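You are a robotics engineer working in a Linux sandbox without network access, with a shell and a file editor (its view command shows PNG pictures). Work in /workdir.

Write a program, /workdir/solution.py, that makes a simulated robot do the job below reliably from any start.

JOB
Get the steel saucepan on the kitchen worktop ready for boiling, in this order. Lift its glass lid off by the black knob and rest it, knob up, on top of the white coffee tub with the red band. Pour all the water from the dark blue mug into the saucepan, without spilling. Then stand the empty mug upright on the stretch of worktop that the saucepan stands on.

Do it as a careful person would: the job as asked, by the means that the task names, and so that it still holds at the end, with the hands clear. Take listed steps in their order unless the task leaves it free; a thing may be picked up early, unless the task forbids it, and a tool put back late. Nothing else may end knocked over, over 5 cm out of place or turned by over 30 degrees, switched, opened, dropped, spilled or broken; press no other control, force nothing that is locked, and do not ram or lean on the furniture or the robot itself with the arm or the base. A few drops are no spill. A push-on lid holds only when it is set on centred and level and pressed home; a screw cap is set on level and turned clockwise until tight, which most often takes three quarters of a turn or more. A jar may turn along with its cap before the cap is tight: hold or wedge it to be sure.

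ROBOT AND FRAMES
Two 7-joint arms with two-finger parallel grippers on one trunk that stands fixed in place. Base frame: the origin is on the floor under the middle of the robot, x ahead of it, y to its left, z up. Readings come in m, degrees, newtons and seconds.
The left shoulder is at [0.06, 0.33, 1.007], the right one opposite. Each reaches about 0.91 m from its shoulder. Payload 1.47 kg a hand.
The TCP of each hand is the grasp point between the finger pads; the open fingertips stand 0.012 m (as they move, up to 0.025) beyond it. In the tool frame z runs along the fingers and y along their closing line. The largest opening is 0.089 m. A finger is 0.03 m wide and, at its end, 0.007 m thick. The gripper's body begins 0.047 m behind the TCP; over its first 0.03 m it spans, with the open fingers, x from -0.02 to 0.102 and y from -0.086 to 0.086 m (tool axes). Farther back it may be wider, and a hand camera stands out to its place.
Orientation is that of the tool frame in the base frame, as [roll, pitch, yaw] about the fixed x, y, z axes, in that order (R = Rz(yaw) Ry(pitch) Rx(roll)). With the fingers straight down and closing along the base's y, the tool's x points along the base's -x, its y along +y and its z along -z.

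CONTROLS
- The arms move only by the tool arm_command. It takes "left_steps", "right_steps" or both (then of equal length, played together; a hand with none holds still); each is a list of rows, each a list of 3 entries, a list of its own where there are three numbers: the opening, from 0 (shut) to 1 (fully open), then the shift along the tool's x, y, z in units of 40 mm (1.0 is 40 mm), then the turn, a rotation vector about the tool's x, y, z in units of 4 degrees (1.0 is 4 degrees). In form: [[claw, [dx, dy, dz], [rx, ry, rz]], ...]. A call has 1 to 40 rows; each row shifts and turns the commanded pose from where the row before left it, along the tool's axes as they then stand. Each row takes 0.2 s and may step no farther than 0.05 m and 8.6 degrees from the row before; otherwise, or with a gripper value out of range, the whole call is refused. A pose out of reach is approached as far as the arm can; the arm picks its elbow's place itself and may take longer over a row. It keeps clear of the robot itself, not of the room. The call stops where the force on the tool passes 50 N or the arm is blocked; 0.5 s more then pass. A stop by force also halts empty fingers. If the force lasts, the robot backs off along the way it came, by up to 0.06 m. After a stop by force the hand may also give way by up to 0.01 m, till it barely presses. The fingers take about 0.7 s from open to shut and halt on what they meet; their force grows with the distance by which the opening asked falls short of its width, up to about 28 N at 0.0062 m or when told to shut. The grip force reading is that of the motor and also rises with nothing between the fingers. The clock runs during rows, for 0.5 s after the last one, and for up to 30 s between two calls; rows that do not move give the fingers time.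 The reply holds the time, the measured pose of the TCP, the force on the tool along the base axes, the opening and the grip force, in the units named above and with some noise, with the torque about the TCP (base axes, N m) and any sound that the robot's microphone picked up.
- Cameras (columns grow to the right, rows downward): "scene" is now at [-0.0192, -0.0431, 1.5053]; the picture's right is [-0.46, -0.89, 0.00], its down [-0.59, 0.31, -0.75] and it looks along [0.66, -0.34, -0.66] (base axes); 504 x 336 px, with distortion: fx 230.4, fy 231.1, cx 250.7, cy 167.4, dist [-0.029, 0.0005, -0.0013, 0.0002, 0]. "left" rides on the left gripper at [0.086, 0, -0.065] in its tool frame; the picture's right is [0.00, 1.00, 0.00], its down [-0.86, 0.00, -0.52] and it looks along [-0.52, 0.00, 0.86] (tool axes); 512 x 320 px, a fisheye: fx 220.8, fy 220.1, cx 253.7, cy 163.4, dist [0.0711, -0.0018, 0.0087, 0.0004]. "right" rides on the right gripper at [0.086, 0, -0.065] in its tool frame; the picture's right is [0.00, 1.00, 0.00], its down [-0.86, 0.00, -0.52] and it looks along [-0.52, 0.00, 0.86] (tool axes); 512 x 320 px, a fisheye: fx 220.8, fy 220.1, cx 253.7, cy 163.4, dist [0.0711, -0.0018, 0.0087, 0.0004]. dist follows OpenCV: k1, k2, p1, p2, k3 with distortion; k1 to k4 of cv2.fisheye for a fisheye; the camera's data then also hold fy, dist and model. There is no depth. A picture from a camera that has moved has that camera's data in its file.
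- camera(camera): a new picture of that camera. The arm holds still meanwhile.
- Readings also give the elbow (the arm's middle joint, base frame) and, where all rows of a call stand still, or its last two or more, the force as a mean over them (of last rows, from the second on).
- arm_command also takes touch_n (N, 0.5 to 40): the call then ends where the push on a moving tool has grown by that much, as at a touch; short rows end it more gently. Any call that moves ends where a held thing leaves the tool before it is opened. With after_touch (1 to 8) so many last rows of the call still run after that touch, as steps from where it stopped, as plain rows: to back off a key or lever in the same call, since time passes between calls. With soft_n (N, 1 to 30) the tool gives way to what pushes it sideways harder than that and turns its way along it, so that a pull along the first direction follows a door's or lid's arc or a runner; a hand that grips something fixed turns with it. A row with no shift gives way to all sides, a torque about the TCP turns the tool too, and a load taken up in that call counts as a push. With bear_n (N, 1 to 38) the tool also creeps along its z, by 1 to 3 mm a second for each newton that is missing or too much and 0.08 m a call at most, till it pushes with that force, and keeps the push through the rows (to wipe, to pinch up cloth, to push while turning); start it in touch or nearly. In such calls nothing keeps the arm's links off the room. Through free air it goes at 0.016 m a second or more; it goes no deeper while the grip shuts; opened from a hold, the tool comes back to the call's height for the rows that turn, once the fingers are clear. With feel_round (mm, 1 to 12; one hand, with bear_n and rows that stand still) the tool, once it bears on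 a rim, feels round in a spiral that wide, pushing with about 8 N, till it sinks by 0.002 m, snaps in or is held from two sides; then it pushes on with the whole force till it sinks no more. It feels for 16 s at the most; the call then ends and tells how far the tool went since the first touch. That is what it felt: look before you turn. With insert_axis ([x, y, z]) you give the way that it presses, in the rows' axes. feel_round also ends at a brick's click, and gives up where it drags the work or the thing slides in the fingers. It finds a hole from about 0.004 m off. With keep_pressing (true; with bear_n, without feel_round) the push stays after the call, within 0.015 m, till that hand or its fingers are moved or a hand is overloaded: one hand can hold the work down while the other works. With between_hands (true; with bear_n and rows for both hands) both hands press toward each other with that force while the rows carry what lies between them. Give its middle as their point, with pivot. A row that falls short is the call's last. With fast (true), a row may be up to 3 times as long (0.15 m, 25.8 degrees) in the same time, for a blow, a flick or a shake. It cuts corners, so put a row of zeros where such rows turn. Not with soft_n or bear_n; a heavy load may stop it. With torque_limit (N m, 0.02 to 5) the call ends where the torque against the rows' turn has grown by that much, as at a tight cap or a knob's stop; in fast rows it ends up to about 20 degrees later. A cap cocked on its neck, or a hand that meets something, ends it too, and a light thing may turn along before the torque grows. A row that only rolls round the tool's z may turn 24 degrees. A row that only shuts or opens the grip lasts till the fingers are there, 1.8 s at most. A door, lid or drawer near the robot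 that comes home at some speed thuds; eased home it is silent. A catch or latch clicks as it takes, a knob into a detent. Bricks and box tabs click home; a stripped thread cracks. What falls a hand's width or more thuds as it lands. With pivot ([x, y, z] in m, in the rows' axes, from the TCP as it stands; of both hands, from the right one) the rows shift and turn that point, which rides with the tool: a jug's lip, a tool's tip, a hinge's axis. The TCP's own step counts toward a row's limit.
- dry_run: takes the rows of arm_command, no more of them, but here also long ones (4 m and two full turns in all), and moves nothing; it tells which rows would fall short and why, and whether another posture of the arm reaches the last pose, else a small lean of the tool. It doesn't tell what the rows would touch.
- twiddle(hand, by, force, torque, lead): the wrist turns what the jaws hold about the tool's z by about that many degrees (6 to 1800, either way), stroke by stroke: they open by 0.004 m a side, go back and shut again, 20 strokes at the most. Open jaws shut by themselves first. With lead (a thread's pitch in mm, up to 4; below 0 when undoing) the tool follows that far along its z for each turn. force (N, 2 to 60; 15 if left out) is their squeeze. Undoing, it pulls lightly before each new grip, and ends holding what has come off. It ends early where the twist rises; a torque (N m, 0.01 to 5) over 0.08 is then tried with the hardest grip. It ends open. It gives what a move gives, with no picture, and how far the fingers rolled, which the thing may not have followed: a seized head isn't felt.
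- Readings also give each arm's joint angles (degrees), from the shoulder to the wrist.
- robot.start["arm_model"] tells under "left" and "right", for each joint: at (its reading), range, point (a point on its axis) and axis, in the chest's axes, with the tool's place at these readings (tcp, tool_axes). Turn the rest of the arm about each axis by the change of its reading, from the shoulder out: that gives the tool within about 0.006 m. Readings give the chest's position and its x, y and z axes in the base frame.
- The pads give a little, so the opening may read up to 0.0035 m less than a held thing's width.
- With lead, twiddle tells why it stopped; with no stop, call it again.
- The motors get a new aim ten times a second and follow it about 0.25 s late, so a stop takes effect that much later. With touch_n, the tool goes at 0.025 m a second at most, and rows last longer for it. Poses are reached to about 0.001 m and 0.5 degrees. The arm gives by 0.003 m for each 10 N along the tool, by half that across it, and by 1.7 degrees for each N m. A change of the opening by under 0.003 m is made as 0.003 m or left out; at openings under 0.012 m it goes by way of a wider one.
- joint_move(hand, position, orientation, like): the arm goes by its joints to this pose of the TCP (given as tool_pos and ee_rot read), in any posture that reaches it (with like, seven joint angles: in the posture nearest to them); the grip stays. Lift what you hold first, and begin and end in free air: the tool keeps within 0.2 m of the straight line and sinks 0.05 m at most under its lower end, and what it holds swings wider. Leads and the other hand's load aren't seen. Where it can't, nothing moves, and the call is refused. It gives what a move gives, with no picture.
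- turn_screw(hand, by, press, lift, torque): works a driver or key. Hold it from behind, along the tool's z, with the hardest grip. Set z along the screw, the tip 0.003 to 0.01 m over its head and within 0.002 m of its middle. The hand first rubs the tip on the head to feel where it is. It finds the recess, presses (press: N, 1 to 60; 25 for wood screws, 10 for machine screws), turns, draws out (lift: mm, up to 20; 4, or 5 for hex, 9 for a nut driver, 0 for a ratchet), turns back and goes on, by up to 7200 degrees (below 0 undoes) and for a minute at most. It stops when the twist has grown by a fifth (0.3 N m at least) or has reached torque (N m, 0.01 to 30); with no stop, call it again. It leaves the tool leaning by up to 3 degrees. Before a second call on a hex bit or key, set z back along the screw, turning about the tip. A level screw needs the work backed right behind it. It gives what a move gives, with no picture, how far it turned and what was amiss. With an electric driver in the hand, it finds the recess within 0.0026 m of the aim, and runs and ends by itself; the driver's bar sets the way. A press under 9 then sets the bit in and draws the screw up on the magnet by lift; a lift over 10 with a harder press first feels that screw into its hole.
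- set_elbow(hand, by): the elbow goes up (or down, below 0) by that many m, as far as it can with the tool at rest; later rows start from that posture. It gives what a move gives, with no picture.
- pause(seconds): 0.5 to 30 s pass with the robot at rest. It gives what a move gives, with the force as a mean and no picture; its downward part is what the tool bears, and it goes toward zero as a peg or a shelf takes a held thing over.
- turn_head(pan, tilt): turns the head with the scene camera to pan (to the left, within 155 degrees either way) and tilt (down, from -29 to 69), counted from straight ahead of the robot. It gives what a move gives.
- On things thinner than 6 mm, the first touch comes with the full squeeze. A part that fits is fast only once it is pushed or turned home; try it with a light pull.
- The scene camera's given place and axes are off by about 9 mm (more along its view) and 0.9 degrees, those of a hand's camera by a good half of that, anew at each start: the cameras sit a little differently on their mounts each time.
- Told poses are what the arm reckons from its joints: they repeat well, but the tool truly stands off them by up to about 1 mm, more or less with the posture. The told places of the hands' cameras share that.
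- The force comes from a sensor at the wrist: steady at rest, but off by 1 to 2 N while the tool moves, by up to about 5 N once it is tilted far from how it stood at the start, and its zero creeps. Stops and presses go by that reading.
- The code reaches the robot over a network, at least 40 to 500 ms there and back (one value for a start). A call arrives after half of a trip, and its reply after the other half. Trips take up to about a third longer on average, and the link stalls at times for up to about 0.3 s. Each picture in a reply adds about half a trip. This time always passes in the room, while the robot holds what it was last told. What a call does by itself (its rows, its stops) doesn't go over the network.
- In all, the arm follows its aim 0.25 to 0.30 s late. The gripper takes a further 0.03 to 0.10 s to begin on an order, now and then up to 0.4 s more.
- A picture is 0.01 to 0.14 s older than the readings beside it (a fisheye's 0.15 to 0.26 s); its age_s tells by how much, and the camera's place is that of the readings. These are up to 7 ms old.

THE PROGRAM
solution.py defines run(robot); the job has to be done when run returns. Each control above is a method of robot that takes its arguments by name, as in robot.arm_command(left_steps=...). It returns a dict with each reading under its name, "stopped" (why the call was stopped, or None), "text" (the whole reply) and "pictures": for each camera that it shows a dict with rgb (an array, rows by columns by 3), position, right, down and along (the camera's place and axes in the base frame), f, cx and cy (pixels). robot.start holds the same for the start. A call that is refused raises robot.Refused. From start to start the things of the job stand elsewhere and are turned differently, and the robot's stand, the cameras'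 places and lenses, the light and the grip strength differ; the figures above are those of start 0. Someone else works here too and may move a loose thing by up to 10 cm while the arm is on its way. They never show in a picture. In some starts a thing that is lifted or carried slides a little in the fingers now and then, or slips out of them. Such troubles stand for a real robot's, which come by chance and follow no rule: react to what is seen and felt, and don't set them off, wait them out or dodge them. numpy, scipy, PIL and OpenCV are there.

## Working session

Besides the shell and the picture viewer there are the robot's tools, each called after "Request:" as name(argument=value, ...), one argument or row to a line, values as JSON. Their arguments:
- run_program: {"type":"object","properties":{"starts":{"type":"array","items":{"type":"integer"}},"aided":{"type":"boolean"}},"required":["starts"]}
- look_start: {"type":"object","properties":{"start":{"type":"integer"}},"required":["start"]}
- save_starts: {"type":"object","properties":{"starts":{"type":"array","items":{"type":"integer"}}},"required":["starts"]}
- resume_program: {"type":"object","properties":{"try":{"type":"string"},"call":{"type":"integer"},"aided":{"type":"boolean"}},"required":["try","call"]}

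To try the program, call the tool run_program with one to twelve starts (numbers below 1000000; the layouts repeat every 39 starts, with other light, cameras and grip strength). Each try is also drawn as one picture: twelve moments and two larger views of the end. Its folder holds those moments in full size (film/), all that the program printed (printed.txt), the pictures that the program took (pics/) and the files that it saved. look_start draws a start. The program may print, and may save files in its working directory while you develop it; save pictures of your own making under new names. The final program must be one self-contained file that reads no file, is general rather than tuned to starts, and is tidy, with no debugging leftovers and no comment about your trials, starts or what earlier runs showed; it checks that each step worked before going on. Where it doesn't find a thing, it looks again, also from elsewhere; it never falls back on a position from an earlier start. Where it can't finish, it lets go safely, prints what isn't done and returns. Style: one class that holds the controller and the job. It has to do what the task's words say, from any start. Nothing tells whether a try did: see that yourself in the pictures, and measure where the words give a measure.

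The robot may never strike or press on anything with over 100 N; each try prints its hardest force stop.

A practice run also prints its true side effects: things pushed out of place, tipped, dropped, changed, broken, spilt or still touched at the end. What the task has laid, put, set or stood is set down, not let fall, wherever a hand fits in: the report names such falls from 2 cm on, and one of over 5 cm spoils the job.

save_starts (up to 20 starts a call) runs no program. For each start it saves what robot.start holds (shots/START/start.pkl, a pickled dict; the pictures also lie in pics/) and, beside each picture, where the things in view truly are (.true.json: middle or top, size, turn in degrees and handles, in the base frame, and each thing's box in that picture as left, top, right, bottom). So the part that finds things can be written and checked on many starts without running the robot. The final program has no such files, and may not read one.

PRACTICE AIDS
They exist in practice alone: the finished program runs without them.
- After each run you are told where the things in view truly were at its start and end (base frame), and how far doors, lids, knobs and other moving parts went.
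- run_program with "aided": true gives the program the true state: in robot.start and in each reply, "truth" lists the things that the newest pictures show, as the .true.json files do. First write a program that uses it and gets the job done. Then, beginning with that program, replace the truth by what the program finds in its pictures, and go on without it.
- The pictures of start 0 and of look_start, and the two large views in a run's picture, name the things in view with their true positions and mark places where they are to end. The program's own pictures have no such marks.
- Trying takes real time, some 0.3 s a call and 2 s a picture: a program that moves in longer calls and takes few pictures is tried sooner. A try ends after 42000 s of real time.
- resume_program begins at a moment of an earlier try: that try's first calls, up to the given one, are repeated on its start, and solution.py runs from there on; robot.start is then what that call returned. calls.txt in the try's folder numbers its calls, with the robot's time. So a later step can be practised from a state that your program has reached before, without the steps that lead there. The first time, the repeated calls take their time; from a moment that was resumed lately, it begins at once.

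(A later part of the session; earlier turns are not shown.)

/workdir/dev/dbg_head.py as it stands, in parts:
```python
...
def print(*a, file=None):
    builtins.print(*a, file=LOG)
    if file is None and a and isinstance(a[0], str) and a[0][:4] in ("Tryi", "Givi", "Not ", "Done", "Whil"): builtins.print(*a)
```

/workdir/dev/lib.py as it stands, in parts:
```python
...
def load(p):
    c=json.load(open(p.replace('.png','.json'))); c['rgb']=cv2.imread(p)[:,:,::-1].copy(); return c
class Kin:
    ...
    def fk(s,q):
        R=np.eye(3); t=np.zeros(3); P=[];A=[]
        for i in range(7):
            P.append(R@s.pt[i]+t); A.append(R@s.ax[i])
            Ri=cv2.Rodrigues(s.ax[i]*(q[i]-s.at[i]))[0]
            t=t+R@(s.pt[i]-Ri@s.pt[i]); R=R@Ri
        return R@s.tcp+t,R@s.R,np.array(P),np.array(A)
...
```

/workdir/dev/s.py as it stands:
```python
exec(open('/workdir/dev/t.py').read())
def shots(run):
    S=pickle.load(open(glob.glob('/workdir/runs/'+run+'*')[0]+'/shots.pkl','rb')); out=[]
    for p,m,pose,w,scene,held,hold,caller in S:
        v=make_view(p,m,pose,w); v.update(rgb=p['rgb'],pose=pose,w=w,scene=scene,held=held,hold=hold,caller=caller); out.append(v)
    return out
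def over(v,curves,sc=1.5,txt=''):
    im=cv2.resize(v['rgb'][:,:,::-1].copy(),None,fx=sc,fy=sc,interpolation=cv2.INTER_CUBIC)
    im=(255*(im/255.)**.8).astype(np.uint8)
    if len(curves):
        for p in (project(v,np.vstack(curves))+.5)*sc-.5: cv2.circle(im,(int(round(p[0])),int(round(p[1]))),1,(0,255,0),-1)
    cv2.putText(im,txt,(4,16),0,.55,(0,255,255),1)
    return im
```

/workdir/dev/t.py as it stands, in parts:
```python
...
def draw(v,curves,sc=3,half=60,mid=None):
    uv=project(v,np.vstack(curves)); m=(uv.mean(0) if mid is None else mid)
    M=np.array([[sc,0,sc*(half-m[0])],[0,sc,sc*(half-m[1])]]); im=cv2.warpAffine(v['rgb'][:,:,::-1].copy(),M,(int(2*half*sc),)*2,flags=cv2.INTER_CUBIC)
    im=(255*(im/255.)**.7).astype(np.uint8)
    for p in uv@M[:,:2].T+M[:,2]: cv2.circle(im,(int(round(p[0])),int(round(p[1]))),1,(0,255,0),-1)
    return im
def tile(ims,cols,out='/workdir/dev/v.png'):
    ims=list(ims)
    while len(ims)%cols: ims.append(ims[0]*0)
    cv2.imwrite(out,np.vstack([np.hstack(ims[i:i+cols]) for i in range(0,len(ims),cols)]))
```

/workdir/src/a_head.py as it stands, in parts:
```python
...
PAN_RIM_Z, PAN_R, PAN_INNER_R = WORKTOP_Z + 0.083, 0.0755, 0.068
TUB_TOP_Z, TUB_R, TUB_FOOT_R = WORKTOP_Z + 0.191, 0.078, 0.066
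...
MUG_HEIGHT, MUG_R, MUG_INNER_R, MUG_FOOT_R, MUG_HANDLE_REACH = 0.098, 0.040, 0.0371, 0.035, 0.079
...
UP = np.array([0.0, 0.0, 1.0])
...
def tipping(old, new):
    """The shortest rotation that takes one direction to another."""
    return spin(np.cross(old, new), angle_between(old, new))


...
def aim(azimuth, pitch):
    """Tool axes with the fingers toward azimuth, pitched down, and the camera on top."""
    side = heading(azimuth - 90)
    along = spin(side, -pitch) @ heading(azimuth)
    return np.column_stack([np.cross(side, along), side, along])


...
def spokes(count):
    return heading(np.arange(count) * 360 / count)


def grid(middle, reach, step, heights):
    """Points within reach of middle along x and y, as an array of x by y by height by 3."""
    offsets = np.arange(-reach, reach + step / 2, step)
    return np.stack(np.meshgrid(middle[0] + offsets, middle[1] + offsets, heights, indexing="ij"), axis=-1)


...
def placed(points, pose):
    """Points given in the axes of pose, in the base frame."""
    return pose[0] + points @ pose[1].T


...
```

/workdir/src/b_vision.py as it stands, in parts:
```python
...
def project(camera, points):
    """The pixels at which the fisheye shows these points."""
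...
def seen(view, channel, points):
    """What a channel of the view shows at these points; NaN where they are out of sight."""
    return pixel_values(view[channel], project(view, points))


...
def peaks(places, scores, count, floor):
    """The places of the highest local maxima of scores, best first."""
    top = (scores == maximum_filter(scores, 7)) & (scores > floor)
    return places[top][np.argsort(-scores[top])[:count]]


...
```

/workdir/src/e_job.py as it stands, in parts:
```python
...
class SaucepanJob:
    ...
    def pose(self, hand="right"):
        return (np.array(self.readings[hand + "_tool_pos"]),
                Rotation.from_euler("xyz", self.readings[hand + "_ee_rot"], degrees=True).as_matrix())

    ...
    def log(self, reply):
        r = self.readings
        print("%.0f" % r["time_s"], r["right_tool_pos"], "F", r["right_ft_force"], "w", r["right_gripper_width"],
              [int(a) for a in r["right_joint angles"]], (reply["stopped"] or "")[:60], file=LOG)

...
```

View /workdir/dev/v.png

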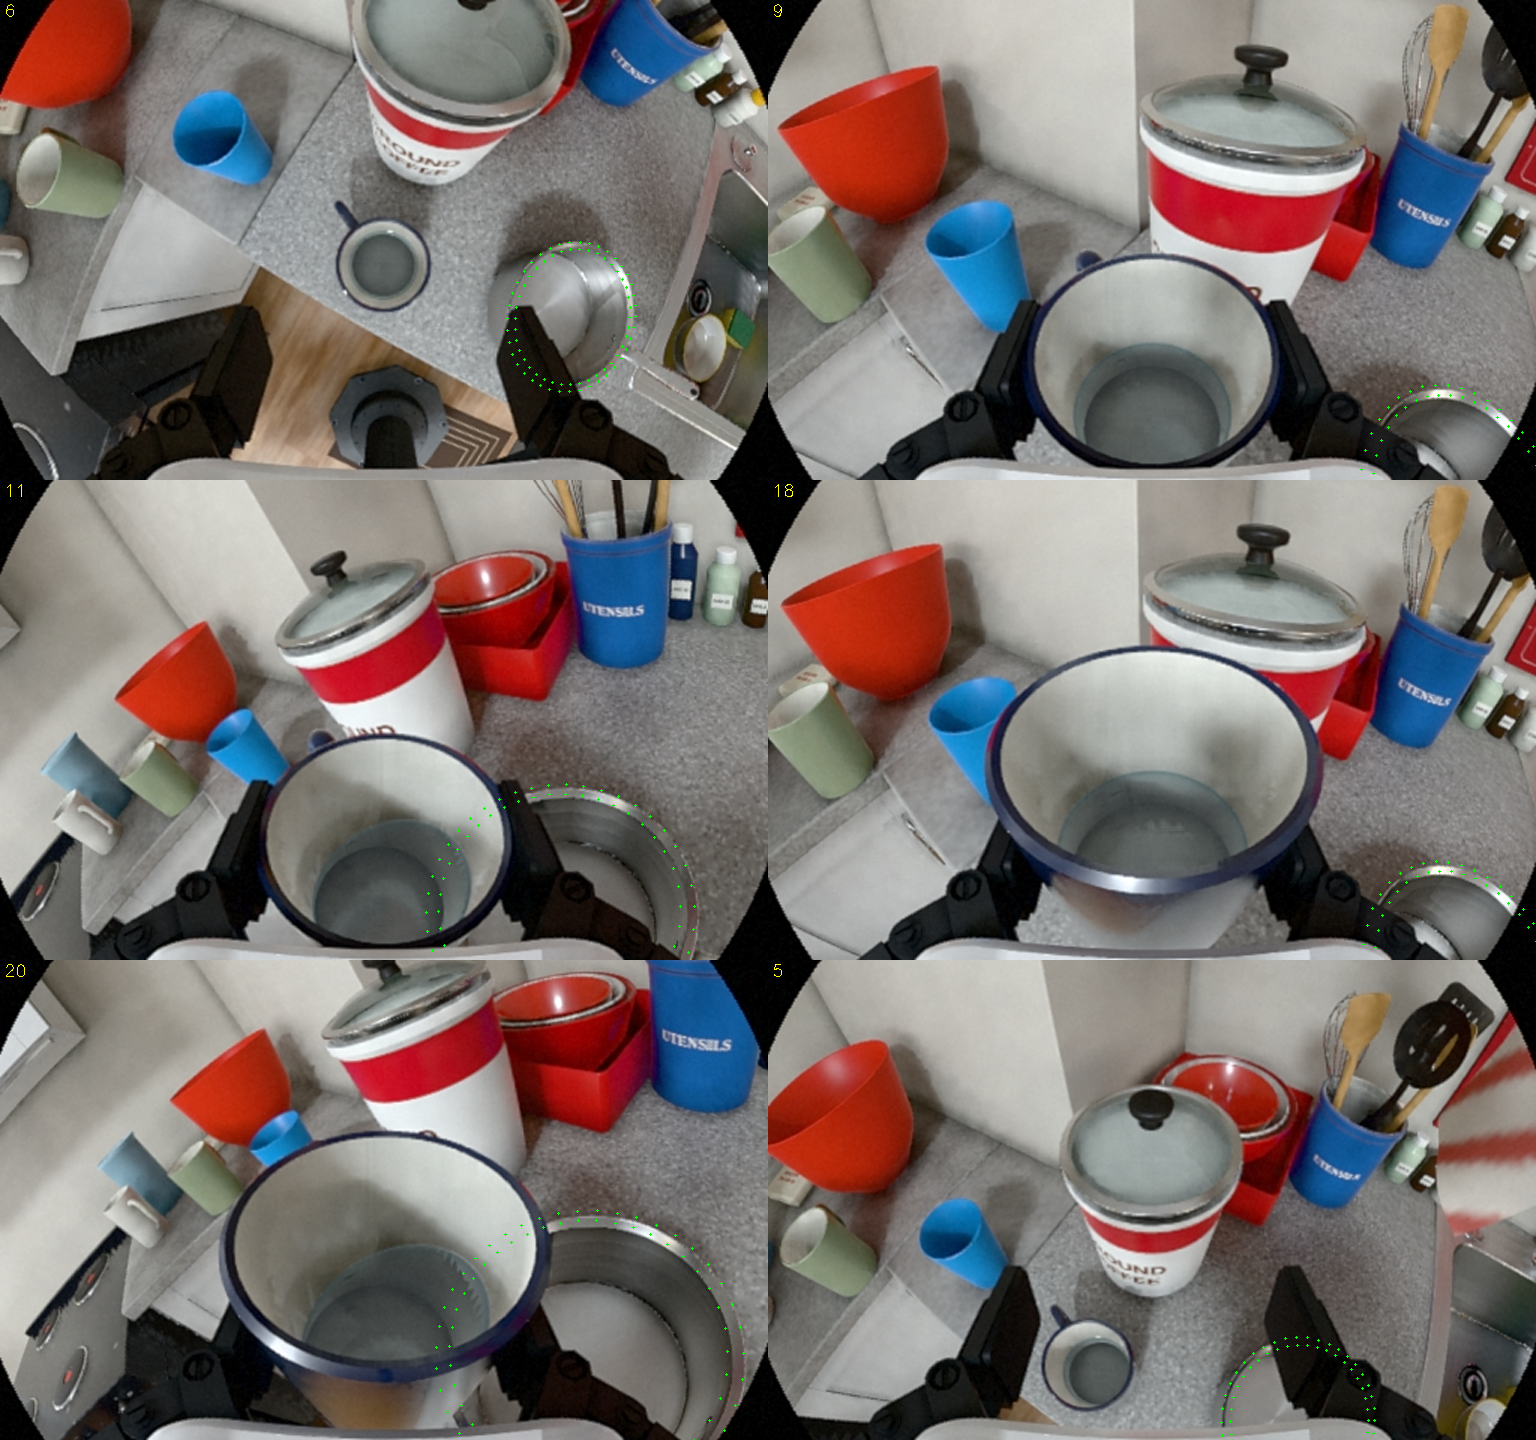

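```bash
cd /workdir; cat > dev/k.py <<'E'
import sys,re,pickle,glob
sys.path.insert(0,'/workdir/dev')
from lib import *
st=pickle.load(open('/workdir/shots/16/start.pkl','rb')) if glob.glob('/workdir/shots/16/start.pkl') else pickle.load(open(glob.glob('/workdir/shots/*/start.pkl')[0],'rb'))
K=Kin(st,'right')
def info(q):
    p,R,P,A=K.fk(np.radians(q)); S,E,W=P[1],P[3],P[5]
    n=(W-S)/np.linalg.norm(W-S); up=np.array([0,0,1.])-n*n[2]; up/=np.linalg.norm(up); right=np.cross(n,up)
    e=E-S; return p,E,W,np.degrees(np.arctan2(e@right,e@up))
if __name__=='__main__':
    print(np.degrees(K.lim).round())
    for l in open(glob.glob('/workdir/runs/'+sys.argv[1]+'*')[0]+'/log.txt'):
        m=re.match(r'(\d+) \[.*w [\d.]+ (\[.*?\])(.*)',l)
        if m:
            q=eval(m[2]); p,E,W,s=info(q); print(m[1],p.round(2),'E',E.round(2),'W',W.round(2),'sw %.0f'%s,q,m[3][30:60])
E
python dev/k.py 012 | awk 'NR<48 || NR>76 && NR<86'
```

```text
[[-175.  175.]
 [-116.  118.]
 [-175.  175.]
 [  -3.  181.]
 [-175.  175.]
 [ -95.  178.]
 [-175.  175.]]
3 [ 0.24 -0.22  1.31] E [ 0.02 -0.42  1.29] W [ 0.18 -0.27  1.56] sw 22 [58, -29, -11, 81, -7, 128, -135] 
8 [ 0.36 -0.25  1.18] E [-0.18 -0.35  1.18] W [ 0.14 -0.27  1.31] sw -28 [6, -65, 9, 146, -1, 54, 14] 
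10 [ 0.4  -0.36  1.2 ] E [-0.18 -0.42  1.15] W [ 0.15 -0.41  1.25] sw 50 [15, -70, -21, 154, -6, 33, -15] 
12 [ 0.43 -0.21  1.2 ] E [-0.17 -0.31  1.2 ] W [ 0.18 -0.25  1.24] sw -30 [0, -59, 18, 154, -3, 20, 20] 
14 [ 0.44 -0.06  1.2 ] E [-0.1  -0.18  1.2 ] W [ 0.2  -0.02  1.29] sw -64 [-32, -53, 59, 117, -2, 54, 56] 
21 [ 0.45 -0.3   1.07] E [-0.14 -0.28  1.22] W [ 0.2  -0.29  1.14] sw -21 [-10, -53, 19, 168, -6, 7, 25] 
22 [ 0.47 -0.3   1.06] E [-0.12 -0.27  1.24] W [ 0.22 -0.29  1.13] sw -19 [-13, -48, 20, 167, -7, 3, 25] 
26 [ 0.5  -0.3   1.04] E [-0.06 -0.25  1.27] W [ 0.25 -0.3   1.11] sw -19 [-24, -37, 29, 164, -8, -8, 27] 
30 [ 0.5  -0.31  1.07] E [-0.07 -0.26  1.27] W [ 0.25 -0.3   1.14] sw -17 [-19, -39, 23, 161, -8, -1, 25] 
34 [ 0.5  -0.31  1.18] E [-0.1  -0.28  1.26] W [ 0.25 -0.29  1.24] sw -16 [-12, -43, 15, 147, -6, 17, 19] 
40 [ 0.74 -0.22  1.19] E [ 0.17 -0.36  1.28] W [ 0.5  -0.26  1.28] sw 16 [-40, 16, 59, 94, -67, 32, 64] 
42 [ 0.75 -0.24  1.18] E [ 0.17 -0.37  1.28] W [ 0.51 -0.27  1.28] sw 17 [-40, 17, 58, 94, -67, 33, 64] 
43 [ 0.75 -0.23  1.16] E [ 0.18 -0.37  1.28] W [ 0.51 -0.26  1.26] sw 16 [-39, 17, 57, 96, -69, 32, 66] : the force on the tool change
48 [ 0.7  -0.22  1.2 ] E [ 0.11 -0.32  1.3 ] W [ 0.45 -0.25  1.29] sw -0 [-49, 0, 61, 105, -49, 25, 56] 
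50 [ 0.59 -0.19  1.2 ] E [-0.01 -0.23  1.28] W [ 0.34 -0.19  1.26] sw -28 [-37, -29, 48, 126, -31, 18, 59] 
53 [ 0.58 -0.12  1.19] E [ 0.08 -0.29  1.3 ] W [ 0.39 -0.13  1.36] sw -8 [-27, -7, 53, 98, -19, 59, 47] 
57 [ 0.53 -0.13  0.96] E [ 0.09 -0.29  1.3 ] W [ 0.29 -0.12  1.07] sw -1 [-9, -1, 50, 145, -117, 59, 148] 
59 [ 0.54 -0.12  0.97] E [ 0.11 -0.3   1.3 ] W [ 0.31 -0.12  1.07] sw 1 [-10, 1, 50, 143, -119, 60, 148] 
62 [ 0.61 -0.14  0.96] E [ 0.16 -0.31  1.29] W [ 0.37 -0.14  1.07] sw 8 [-12, 11, 45, 134, -127, 59, 145] 
68 [ 0.61 -0.14  1.08] E [ 0.08 -0.3   1.3 ] W [ 0.37 -0.15  1.17] sw -4 [-14, -6, 42, 129, -113, 40, 133] 
72 [ 0.52 -0.25  1.09] E [-0.06 -0.31  1.28] W [ 0.28 -0.27  1.2 ] sw -10 [-3, -33, 14, 148, -141, 17, 151] 
76 [ 0.51 -0.25  1.1 ] E [-0.05 -0.38  1.28] W [ 0.28 -0.3   1.2 ] sw 7 [20, -34, -9, 150, -142, 22, 165] 
80 [ 0.52 -0.25  1.09] E [-0.05 -0.36  1.28] W [ 0.28 -0.29  1.19] sw 1 [14, -33, -2, 150, -134, 23, 138] 
86 [ 0.61 -0.14  1.  ] E [ 0.12 -0.3   1.3 ] W [ 0.37 -0.14  1.1 ] sw 1 [19, 4, 12, 132, -123, 51, 143] 
87 [ 0.61 -0.14  1.  ] E [ 0.12 -0.3   1.3 ] W [ 0.37 -0.14  1.1 ] sw 1 [19, 4, 12, 132, -123, 51, 143] : the force on the tool change
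91 [ 0.53 -0.14  0.99] E [ 0.07 -0.31  1.3 ] W [ 0.3  -0.13  1.1 ] sw -2 [23, -6, 16, 144, -113, 55, 142] 
95 [ 0.36 -0.25  1.18] E [-0.11 -0.5   1.18] W [ 0.15 -0.3   1.32] sw 23 [44, -64, -7, 144, -37, 65, 44] 
98 [ 0.4  -0.36  1.2 ] E [-0.12 -0.56  1.08] W [ 0.16 -0.44  1.26] sw 92 [47, -85, -32, 150, -52, 51, 18] 
100 [ 0.43 -0.22  1.2 ] E [-0.1  -0.47  1.21] W [ 0.19 -0.29  1.27] sw 18 [40, -56, -10, 149, -61, 40, 61] 
104 [ 0.58 -0.13  1.18] E [ 0.09 -0.32  1.3 ] W [ 0.39 -0.14  1.36] sw 1 [44, -4, -14, 98, -28, 62, 53] 
108 [ 0.53 -0.13  0.96] E [ 0.1 -0.3  1.3] W [ 0.3  -0.13  1.07] sw -0 [39, -1, 2, 145, -116, 60, 148] 
110 [ 0.55 -0.13  0.97] E [ 0.1 -0.3  1.3] W [ 0.31 -0.13  1.07] sw 0 [38, 0, 1, 143, -118, 59, 148] 
113 [ 0.6  -0.14  0.97] E [ 0.13 -0.28  1.29] W [ 0.37 -0.14  1.07] sw -0 [33, 7, -1, 134, -125, 53, 149] 
118 [ 0.61 -0.14  1.08] E [ 0.08 -0.32  1.3 ] W [ 0.36 -0.15  1.17] sw 0 [32, -5, -2, 130, -115, 44, 131] 
124 [ 0.5  -0.25  1.06] E [-0.04 -0.43  1.27] W [ 0.28 -0.33  1.17] sw 21 [35, -37, -28, 153, -157, 19, 143] 
126 [ 0.49 -0.24  1.07] E [-0.02 -0.51  1.23] W [ 0.29 -0.36  1.16] sw 42 [55, -49, -48, 154, -151, 21, 145] 
130 [ 0.5  -0.26  1.06] E [-0.03 -0.47  1.25] W [ 0.28 -0.35  1.16] sw 31 [45, -42, -40, 154, -151, 21, 130] 
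135 [ 0.61 -0.14  1.  ] E [ 0.12 -0.29  1.3 ] W [ 0.37 -0.14  1.1 ] sw -2 [57, 4, -26, 133, -123, 49, 146] 
137 [ 0.61 -0.14  0.97] E [ 0.13 -0.27  1.29] W [ 0.37 -0.14  1.08] sw -3 [56, 8, -25, 133, -124, 50, 151] : the force on the tool change
142 [ 0.53 -0.12  0.96] E [ 0.1 -0.3  1.3] W [ 0.29 -0.12  1.07] sw 0 [61, -1, -19, 145, -117, 60, 147] 
250 [ 0.4  -0.36  1.21] E [-0.01 -0.62  1.01] W [ 0.17 -0.46  1.27] sw 121 [71, -98, -28, 147, -70, 74, 31] : the arm was blocked (forearm
253 [ 0.36 -0.25  1.18] E [-0.01 -0.57  1.16] W [ 0.16 -0.31  1.33] sw 56 [72, -68, -15, 141, -54, 83, 58] 
256 [ 0.4  -0.37  1.21] E [-0.01 -0.62  1.  ] W [ 0.16 -0.47  1.26] sw 124 [71, -100, -28, 147, -71, 74, 30] 
258 [ 0.43 -0.22  1.2 ] E [ 0.03 -0.58  1.17] W [ 0.2  -0.29  1.29] sw 55 [78, -66, -24, 146, -82, 70, 72] 
262 [ 0.58 -0.13  1.19] E [ 0.12 -0.36  1.3 ] W [ 0.39 -0.15  1.37] sw 18 [108, -14, -68, 96, -43, 70, 61] 
266 [ 0.36 -0.25  1.18] E [ 0.03 -0.59  1.15] W [ 0.15 -0.31  1.33] sw 67 [80, -71, -16, 141, -58, 89, 63] 
268 [ 0.4  -0.35  1.2 ] E [ 0.03 -0.63  1.  ] W [ 0.17 -0.45  1.27] sw 128 [79, -101, -25, 147, -74, 82, 33] : the arm was blocked (forearm
272 [ 0.36 -0.25  1.19] E [ 0.03 -0.59  1.15] W [ 0.16 -0.32  1.33] sw 70 [80, -71, -17, 140, -58, 89, 62] 
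274 [ 0.4  -0.35  1.21] E [-0.   -0.62  1.01] W [ 0.17 -0.45  1.27] sw 121 [73, -98, -27, 147, -71, 76, 32] : the arm was blocked (forearm
```

View /workdir/runs/012_start16/film.png

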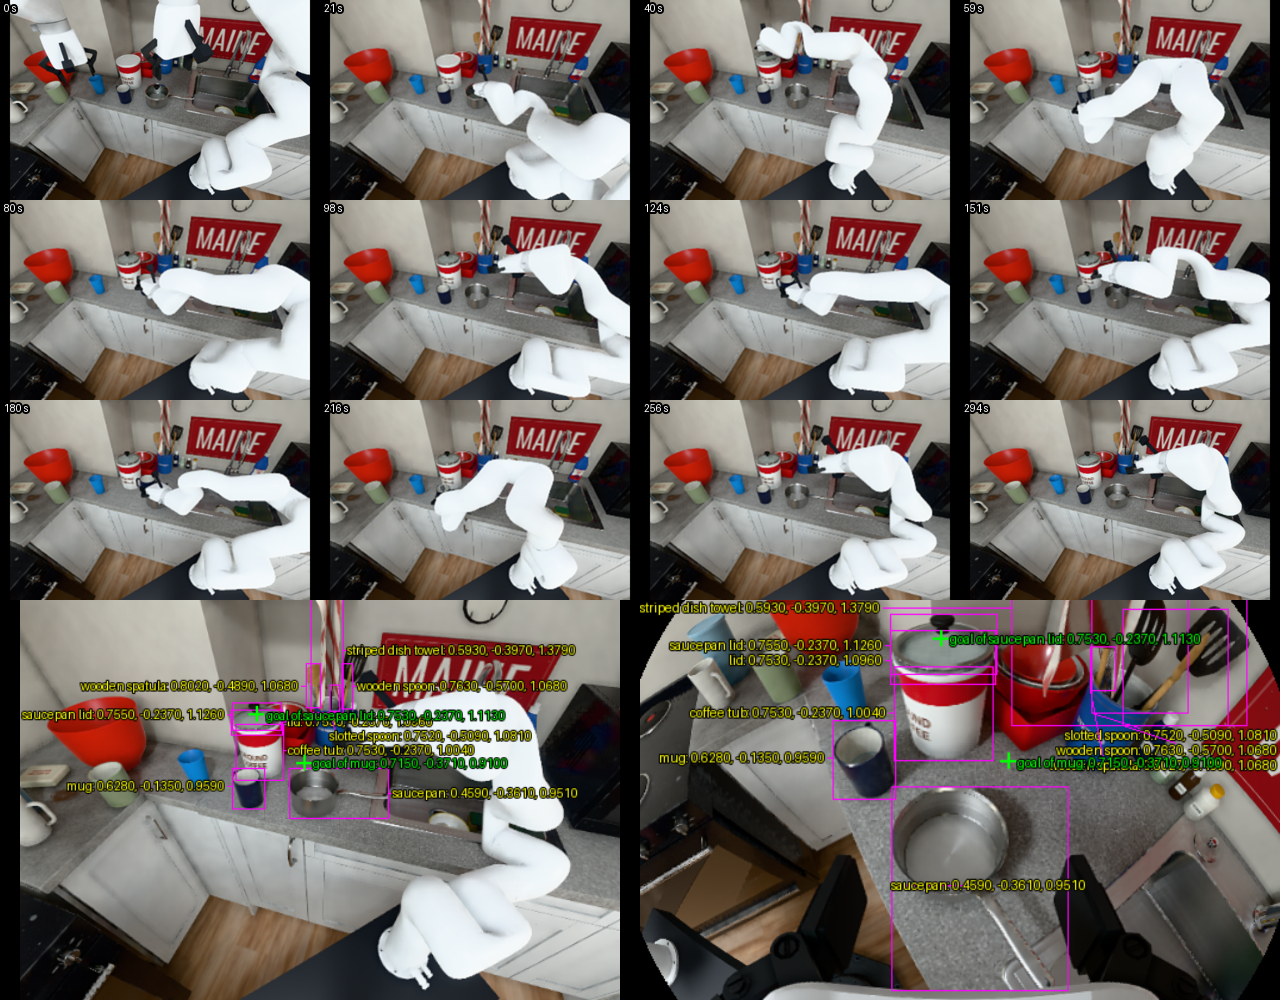

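```bash
cd /workdir; ls runs; for r in 006 007 008 009; do echo == $r; cut -c1-200 runs/${r}_*/printed.txt | tail -32; done 2>/dev/null | cut -c1-190 | tail -75
```

```text
002_start1
004_start4
005_start4
006_start4
007_start16
007_start4
008_start16
010_start1
011_start11
011_start17
011_start2
011_start20
011_start22
011_start24
011_start27
011_start29
011_start3
011_start31
011_start36
011_start6
012_start16
== 006
right_gripper_width: 0.0888
right_grip_force: 0.1
right_joint angles: [-84.4, -76.0, 94.6, 133.9, -4.9, -31.4, 80.9]
right_elbow: [0.0838, -0.041, 1.074]
right joints allow a turn about the tool's z of: [190.0, -320.0]
chest position: [-0.0001, 0.0001, 1.007]
chest axes: [[1.0, 0.0, 0.0], [0.0, 1.0, 0.0], [0.0, 0.0, 1.0]]
head pan, tilt: [-15.5, 41.2]
-- go None []
time_s: 110.5
left_tool_pos: [0.42, 0.1201, 1.2198]
left_ee_rot: [-179.8, -75.2, -55.4]
left_ft_force: [0.1, 0.5, 0.6]
left_wrist_torque: [0.05, 0.06, -0.04]
left_gripper_width: 0.0888
left_grip_force: 0.1
left_joint angles: [21.2, -47.5, -1.3, 145.4, 74.5, 34.6, -82.5]
left_elbow: [-0.1079, 0.3959, 1.2441]
right_tool_pos: [0.501, -0.1161, 1.1249]
right_ee_rot: [-179.6, -55.1, -0.2]
right_ft_force: [-1.1, 0.3, 0.2]
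right_wrist_torque: [-0.01, -0.04, -0.02]
right_gripper_width: 0.0888
right_grip_force: 0.1
right_joint angles: [-7.9, -33.6, 34.3, 140.6, -19.1, 18.9, 45.6]
right_elbow: [-0.061, -0.2828, 1.2749]
right joints allow a turn about the tool's z of: [190.0, -250.0]
chest position: [0.0, 0.0001, 1.007]
chest axes: [[1.0, 0.0, 0.0], [0.0, 1.0, 0.0], [0.0, 0.0, 1.0]]
head pan, tilt: [-15.5, 41.2]
-- cam right None ['right']
taken
== 007
 65.8 [0.5104, -0.2169, 1.0799] F [-0.3, 2.8, -3.3] T [-0.12, 0.16, -0.4] w 0.0792 28.4 [-47, -37, 64, 165, 6, -45, 70]  
go 70.5 [0.511, -0.2193, 1.0798] F [-0.7, 3.2, -3.2] T [-0.13, 0.17, -0.48] w 0.0792 27.7 [-47, -27, 66, 165, 10, -54, 79]  
 71.7 [0.5109, -0.2196, 1.0797] F [-0.3, 3.1, -3.2] T [-0.14, 0.18, -0.47] w 0.0792 28.1 [-47, -27, 66, 165, 10, -54, 79]  
go 74.4 [0.5111, -0.2229, 1.0817] F [-0.1, 3.6, -2.9] T [-0.12, 0.2, -0.51] w 0.0792 28.1 [-45, -22, 64, 165, 12, -58, 85]  
 75.7 [0.5111, -0.2233, 1.0821] F [-0.3, 3.2, -2.8] T [-0.12, 0.18, -0.49] w 0.0792 27.5 [-45, -22, 64, 165, 12, -58, 85]  
go 78.3 [0.5096, -0.2285, 1.0826] F [-0.3, 3.1, -2.2] T [-0.11, 0.2, -0.44] w 0.0792 27.9 [-46, -17, 65, 165, 13, -63, 91]  
 79.6 [0.5095, -0.2285, 1.0827] F [-0.2, 3.1, -2.1] T [-0.1, 0.21, -0.44] w 0.0792 28.2 [-46, -17, 65, 165, 13, -63, 91]  
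go 82.2 [0.5097, -0.2362, 1.0828] F [-0.4, 3.2, -1.7] T [-0.05, 0.21, -0.46] w 0.0788 27.8 [-46, -11, 65, 165, 13, -69, 95]  
 83.5 [0.5097, -0.236, 1.0828] F [-0.3, 3.0, -1.7] T [-0.05, 0.21, -0.44] w 0.0788 27.4 [-46, -11, 65, 165, 13, -69, 95]  
go 89.1 [0.507, -0.2652, 1.0937] F [0.0, 3.2, -1.5] T [-0.02, 0.22, -0.47] w 0.0788 27.6 [-43, -7, 56, 166, 8, -75, 117]  
 90.4 [0.5071, -0.265, 1.0938] F [-0.1, 3.3, -1.6] T [-0.01, 0.21, -0.49] w 0.0788 28.0 [-43, -7, 56, 166, 8, -75, 117]  
go 95.8 [0.5097, -0.2308, 1.0629] F [-0.8, 2.4, -2.0] T [-0.05, 0.12, -0.37] w 0.0788 27.7 [-52, -51, 67, 166, -2, -37, 49]  
 96.9 [0.5098, -0.2305, 1.0631] F [-0.8, 2.5, -2.0] T [-0.05, 0.12, -0.38] w 0.0788 27.6 [-52, -51, 67, 166, -2, -37, 49]  
go 100.1 [0.6055, -0.1409, 0.9769] F [-0.5, 2.6, -1.9] T [-0.06, 0.14, -0.38] w 0.0788 27.4 [-77, -67, 98, 143, 10, -34, 62]  
go 101.4 [0.6054, -0.1408, 0.9737] F [-0.4, 2.5, -1.6] T [-0.05, 0.08, -0.36] w 0.0788 27.8 [-77, -67, 99, 143, 10, -34, 63] stopped in row 3 (right hand): the force on the tool changed by a
 102.5 [0.6046, -0.1406, 0.9736] F [-0.3, 2.6, -1.3] T [-0.04, 0.07, -0.37] w 0.0788 27.7 [-77, -68, 99, 143, 11, -34, 63]  
grip 104.1 [0.6046, -0.1406, 0.9736] F [-0.5, 2.6, 0.8] T [-0.03, 0.07, -0.37] w 0.0888 0.1 [-77, -68, 99, 143, 11, -34, 63]  
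go 107.7 [0.4561, -0.1273, 1.1243] F [-0.6, 2.0, 0.1] T [-0.16, -0.07, -0.25] w 0.0888 0.0 [-9, -47, 38, 147, 3, 22, 29]  
jm 2.9 [0.2786, -0.275, 1.2869] F [-0.2, -0.1, -0.1] T [0.01, -0.03, 0.0] w 0.0888 0.1 [75, -37, -24, 86, -18, 127, -135]  
jm 6.6 [0.3598, -0.2503, 1.1799] F [-0.5, -0.4, 0.6] T [0.05, 0.04, 0.07] w 0.0888 0.0 [6, -65, 10, 146, -1, 54, 14]  
go 8.0 [0.4497, -0.2999, 1.0697] F [-0.6, -0.5, 0.6] T [0.07, 0.03, 0.1] w 0.0668 0.0 [-10, -53, 19, 168, -6, 7, 25]  
go 11.0 [0.4986, -0.3088, 1.0373] F [-0.8, -0.5, 0.6] T [0.06, 0.05, 0.1] w 0.0668 0.1 [-23, -37, 28, 164, -8, -8, 27]  
grip 12.6 [0.4985, -0.3092, 1.0376] F [-0.9, -0.5, 0.6] T [0.03, 0.07, 0.08] w 0.0348 27.9 [-24, -37, 28, 164, -8, -7, 27]  
go 13.4 [0.4987, -0.3091, 1.0397] F [-0.8, -0.6, -1.3] T [0.07, 0.05, 0.12] w 0.0348 27.6 [-22, -37, 27, 164, -8, -6, 26]  
 14.4 [0.4992, -0.3086, 1.0406] F [-0.7, -0.5, -1.4] T [0.07, 0.03, 0.11] w 0.0348 28.0 [-22, -37, 27, 163, -8, -6, 26]  
go 15.7 [0.499, -0.3097, 1.0507] F [-0.8, -0.1, -1.4] T [0.04, 0.02, 0.06] w 0.0348 28.1 [-21, -38, 26, 163, -8, -4, 26]  
 16.7 [0.4987, -0.3099, 1.0502] F [-0.6, -0.4, -1.2] T [0.06, 0.07, 0.09] w 0.0348 28.0 [-21, -38, 26, 163, -8, -4, 26]  
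go 17.9 [0.4984, -0.3087, 1.0614] F [-0.6, -0.5, -1.3] T [0.06, 0.05, 0.11] w 0.0348 27.8 [-19, -39, 24, 162, -7, -2, 25]  
 19.0 [0.4985, -0.3087, 1.061] F [-0.7, -0.4, -1.3] T [0.05, 0.05, 0.1] w 0.0348 28.0 [-20, -39, 24, 162, -7, -2, 25]  
go 20.6 [0.4988, -0.3092, 1.0782] F [-0.7, -0.4, -1.4] T [0.05, 0.03, 0.09] w 0.0348 27.5 [-17, -40, 21, 160, -8, 1, 24]  
 21.7 [0.4988, -0.3093, 1.0776] F [-0.7, -0.3, -1.3] T [0.05, 0.05, 0.08] w 0.0348 27.4 [-17, -40, 21, 160, -8, 1, 24]  
go 23.4 [0.5238, -0.2346, 1.1117] F [-0.7, -0.4, 0.7] T [0.06, 0.06, 0.09] w 0.0 22.5 [-23, -39, 36, 149, -6, 9, 33] stopped in row 5 (right hand): the held thing left the tool; the comma 
== 008
0 0.106; go 53.2 [0.5075, -0.2503, 1.0711] F [-0.6, 3.0, -3.3] T [-0.06, 0.13, -0.41] w 0.0792 27.8 [-52, -49, 61, 167, -9, -39, 49]  
15.0 0.099; 30.0 0.093; 45.0 0.072; go 55.8 [0.5087, -0.2463, 1.0716] F [-0.4, 2.7, -2.9] T [-0.12, 0.23, -0.4] w 0.0792 28.2 [-49, -29, 61, 167, 3, -53, 69]  
60.0 0.064; 75.0 0.059; 90.0 0.05; 105.0 0.049; go 61.0 [0.5055, -0.2837, 1.0878] F [-0.1, 3.3, -1.5] T [-0.01, 0.24, -0.48] w 0.0788 28.3 [-39, -3, 46, 166, 2, -78, 115]  
 63.3 [0.5057, -0.2838, 1.0882] F [-0.1, 3.3, -1.5] T [-0.01, 0.23, -0.48] w 0.0788 28.1 [-39, -3, 46, 166, 2, -78, 115]  
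105.0 0.049; 90.0 0.05; 75.0 0.059; 60.0 0.064; 45.0 0.072; 30.0 0.093; 15.0 0.099; 0.0 0.106; go 68.7 [0.5087, -0.2512, 1.0695] F [-0.8, 2.7, -2.0] T [-0.06, 0.11, -0.39] w 0.0788 27.8 [-53
== 009
```

```bash
cd /workdir; cat > dev/x.py <<'E'
exec(open('/workdir/dev/s.py').read())
from scipy.ndimage import uniform_filter1d
S=shots('012')
def mask(v):
    if v['held']!='mug': return
    pts=placed(placed(np.vstack([0.044*spokes(24)+z*UP for z in (0.003,-MUG_HEIGHT)]),(v['hold'][0],tipping(UP,v['hold'][1]))),v['pose'])
    for ch in ('light','grey'):
        v[ch]=cv2.fillConvexPoly(v[ch].copy(),cv2.convexHull(project(v,pts).astype(np.int32)),np.nan)
def score(v,places):
    a,b,c,d=(seen(v,'light',places[...,None,:]+r*spokes(72)) for r in (PAN_INNER_R-.002,PAN_INNER_R+.002,PAN_R-.002,PAN_R+.002))
    out=0;vis=(~np.isnan(a+d)).mean(-1)
    for s in (b-a,c-d):
        s=np.nan_to_num(np.clip(s,-.3,.3)); out=out+np.minimum(abs(uniform_filter1d(s,7,mode='wrap')),.15).mean(-1)/.15/2
    return out/np.maximum(vis,.4),vis
ims=[]
for i,v in enumerate(S):
    if v['caller'] not in('pour','look_down_on_mug') and i not in (9,12,13,14): continue
    mask(v); P=grid(v['scene']['pan'],.13,.002,[PAN_RIM_Z])[:,:,0]; sc,vis=score(v,P)
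    pk=peaks(P,sc,3,0); print(i,v['caller'],[((p-[.5095,-.3105,0])[:2].round(3).tolist(),round(float(sc[(P==p).all(-1)][0]),2),round(float(vis[(P==p).all(-1)][0]),2)) for p in pk])
    if i in(6,11,13,20): ims.append(draw(v,[pk[0]+PAN_R*spokes(12)],3,90))
tile(ims,2)
E
python dev/x.py
```

```text
6 look_down_on_mug [([0.003, 0.003], 0.89, 0.6), ([-0.049, 0.093], 0.59, 0.53), ([-0.051, 0.083], 0.56, 0.47)]
9 fit_held [([0.122, -0.046], 0.46, 0.67), ([0.102, -0.082], 0.41, 0.61), ([0.098, -0.098], 0.37, 0.61)]
11 pour [([-0.004, -0.0], 0.72, 0.24), ([0.014, -0.014], 0.62, 0.38), ([0.004, -0.016], 0.6, 0.33)]
12 seek [([-0.002, -0.0], 0.76, 1.0), ([-0.094, 0.13], 0.47, 0.86), ([0.05, 0.104], 0.46, 1.0)]
13 seek [([-0.002, -0.002], 0.81, 1.0), ([-0.128, 0.118], 0.64, 0.43), ([-0.09, -0.128], 0.57, 0.54)]
14 seek [([-0.002, -0.0], 0.85, 0.69), ([-0.028, 0.006], 0.55, 0.67), ([-0.012, 0.014], 0.55, 0.72)]
15 look_down_on_mug [([0.002, 0.002], 0.85, 0.6), ([-0.074, -0.038], 0.57, 0.5), ([-0.05, 0.102], 0.56, 0.56)]
20 pour [([0.006, -0.001], 0.72, 0.29), ([-0.004, -0.009], 0.68, 0.28), ([0.11, 0.027], 0.55, 0.49)]
24 look_down_on_mug [([0.002, 0.003], 0.88, 0.6), ([-0.072, -0.037], 0.57, 0.5), ([0.052, 0.003], 0.56, 0.81)]
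29 pour [([0.006, -0.0], 0.73, 0.29), ([-0.002, 0.002], 0.69, 0.25), ([0.032, -0.1], 0.57, 0.46)]
33 look_down_on_mug [([0.002, 0.004], 0.87, 0.58), ([-0.05, 0.094], 0.57, 0.51), ([-0.074, -0.038], 0.57, 0.51)]
38 pour [([-0.002, 0.0], 0.74, 0.24), ([0.022, 0.0], 0.65, 0.36), ([0.042, -0.004], 0.51, 0.38)]
43 look_down_on_mug [([0.002, 0.002], 0.85, 0.58), ([-0.046, 0.01], 0.58, 0.4), ([0.056, 0.006], 0.57, 0.82)]
49 look_down_on_mug [([0.002, 0.004], 0.88, 0.58), ([0.056, 0.006], 0.57, 0.83), ([-0.052, 0.092], 0.56, 0.53)]
```

View /workdir/dev/v.png

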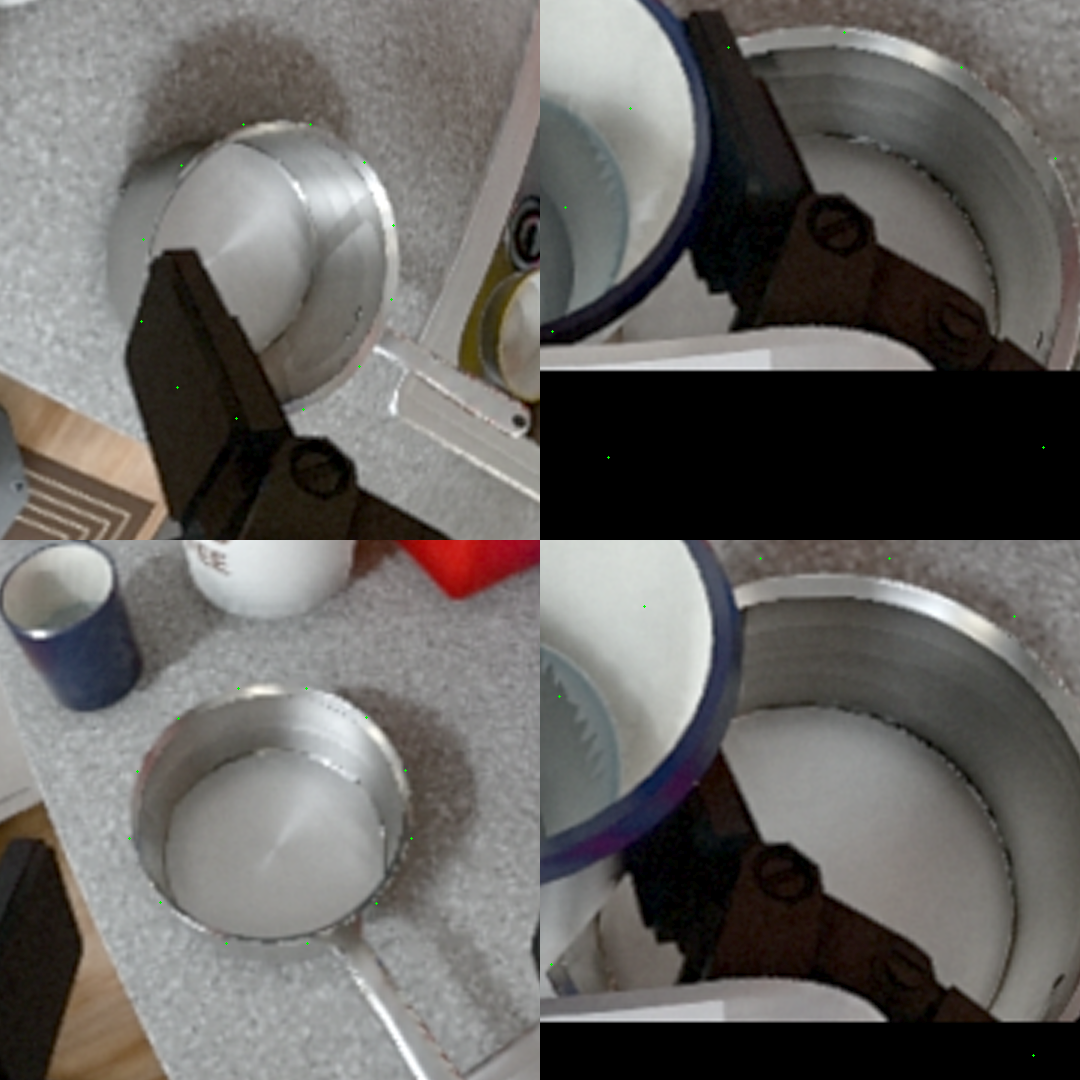

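```bash
cd /workdir; cat > dev/x.py <<'E'
exec(open('/workdir/dev/s.py').read())
S=shots('012')
def mask(v):
    pts=placed(placed(np.vstack([0.044*spokes(24)+z*UP for z in (0.003,-MUG_HEIGHT)]),(v['hold'][0],tipping(UP,v['hold'][1]))),v['pose'])
    v['light']=cv2.fillConvexPoly(v['light'].copy(),cv2.convexHull(project(v,pts).astype(np.int32)),np.nan); v['light'][302:]=np.nan
for i in (11,20):
    v=S[i]; mask(v); print('shot',i)
    for z in (1.06,1.10):
      for back in (0,.04,.08,.12):
        row=[]
        for side in (.05,.08,.11,.14,.17):
            pan=np.array([0,0,PAN_RIM_Z]); pose=(np.array([-back,-side,z+(.036 if i==11 else 0)]),aim(0,10))
            loc=(pan+PAN_R*spokes(72)-pose[0])@pose[1]
            row.append(round(float((~np.isnan(seen(v,'light',placed(loc,v['pose'])))).mean()),2))
        print(z,back,row)
E
python dev/x.py
```

```text
shot 11
1.06 0 [0.0, 0.01, 0.19, 0.26, 0.39]
1.06 0.04 [0.0, 0.17, 0.28, 0.35, 0.49]
1.06 0.08 [0.19, 0.32, 0.46, 0.51, 0.56]
1.06 0.12 [0.38, 0.5, 0.56, 0.64, 0.81]
1.1 0 [0.0, 0.0, 0.0, 0.07, 0.18]
1.1 0.04 [0.0, 0.0, 0.1, 0.25, 0.31]
1.1 0.08 [0.01, 0.11, 0.24, 0.39, 0.42]
1.1 0.12 [0.01, 0.28, 0.39, 0.49, 0.61]
shot 20
1.06 0 [0.03, 0.14, 0.25, 0.32, 0.42]
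1.06 0.04 [0.06, 0.18, 0.28, 0.4, 0.43]
1.06 0.08 [0.1, 0.25, 0.38, 0.44, 0.61]
1.06 0.12 [0.0, 0.29, 0.46, 0.58, 0.69]
1.1 0 [0.0, 0.01, 0.15, 0.24, 0.4]
1.1 0.04 [0.0, 0.06, 0.18, 0.25, 0.39]
1.1 0.08 [0.01, 0.11, 0.25, 0.32, 0.39]
1.1 0.12 [0.0, 0.1, 0.25, 0.39, 0.54]
```

```bash
cd /workdir; sed -i 's/for z in (1.06,1.10):/for z,roll in ((1.065,15),(1.065,25)):/; s/,aim(0,10))/,spin(heading(0),-roll)@aim(0,10))/; s/print(z,back,row)/print(roll,back,row)/' dev/x.py; python dev/x.py
```

```text
shot 11
15 0 [0.15, 0.24, 0.35, 0.38, 0.35]
15 0.04 [0.29, 0.36, 0.47, 0.49, 0.51]
15 0.08 [0.38, 0.51, 0.58, 0.68, 0.99]
15 0.12 [0.53, 0.62, 0.74, 0.92, 1.0]
25 0 [0.25, 0.32, 0.33, 0.36, 0.38]
25 0.04 [0.36, 0.47, 0.47, 0.5, 0.58]
25 0.08 [0.49, 0.6, 0.74, 0.99, 0.81]
25 0.12 [0.58, 0.71, 0.85, 1.0, 1.0]
shot 20
15 0 [0.15, 0.26, 0.31, 0.31, 0.39]
15 0.04 [0.21, 0.33, 0.46, 0.38, 0.6]
15 0.08 [0.26, 0.42, 0.56, 0.71, 0.79]
15 0.12 [0.31, 0.47, 0.6, 0.71, 0.86]
25 0 [0.25, 0.25, 0.25, 0.38, 0.39]
25 0.04 [0.29, 0.44, 0.36, 0.4, 0.58]
25 0.08 [0.38, 0.51, 0.65, 0.74, 0.72]
25 0.12 [0.42, 0.54, 0.67, 0.79, 1.0]
```

```bash
cd /workdir; cat > dev/x.py <<'E'
exec(open('/workdir/dev/s.py').read())
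S=shots('012')
tile([over(S[i],[S[i]['scene']['tub']+r*spokes(24) for r in (.05,TUB_R)],1.5,str(i)) for i in (3,4)],2)
E
python dev/x.py
```

```text
(no output)
```

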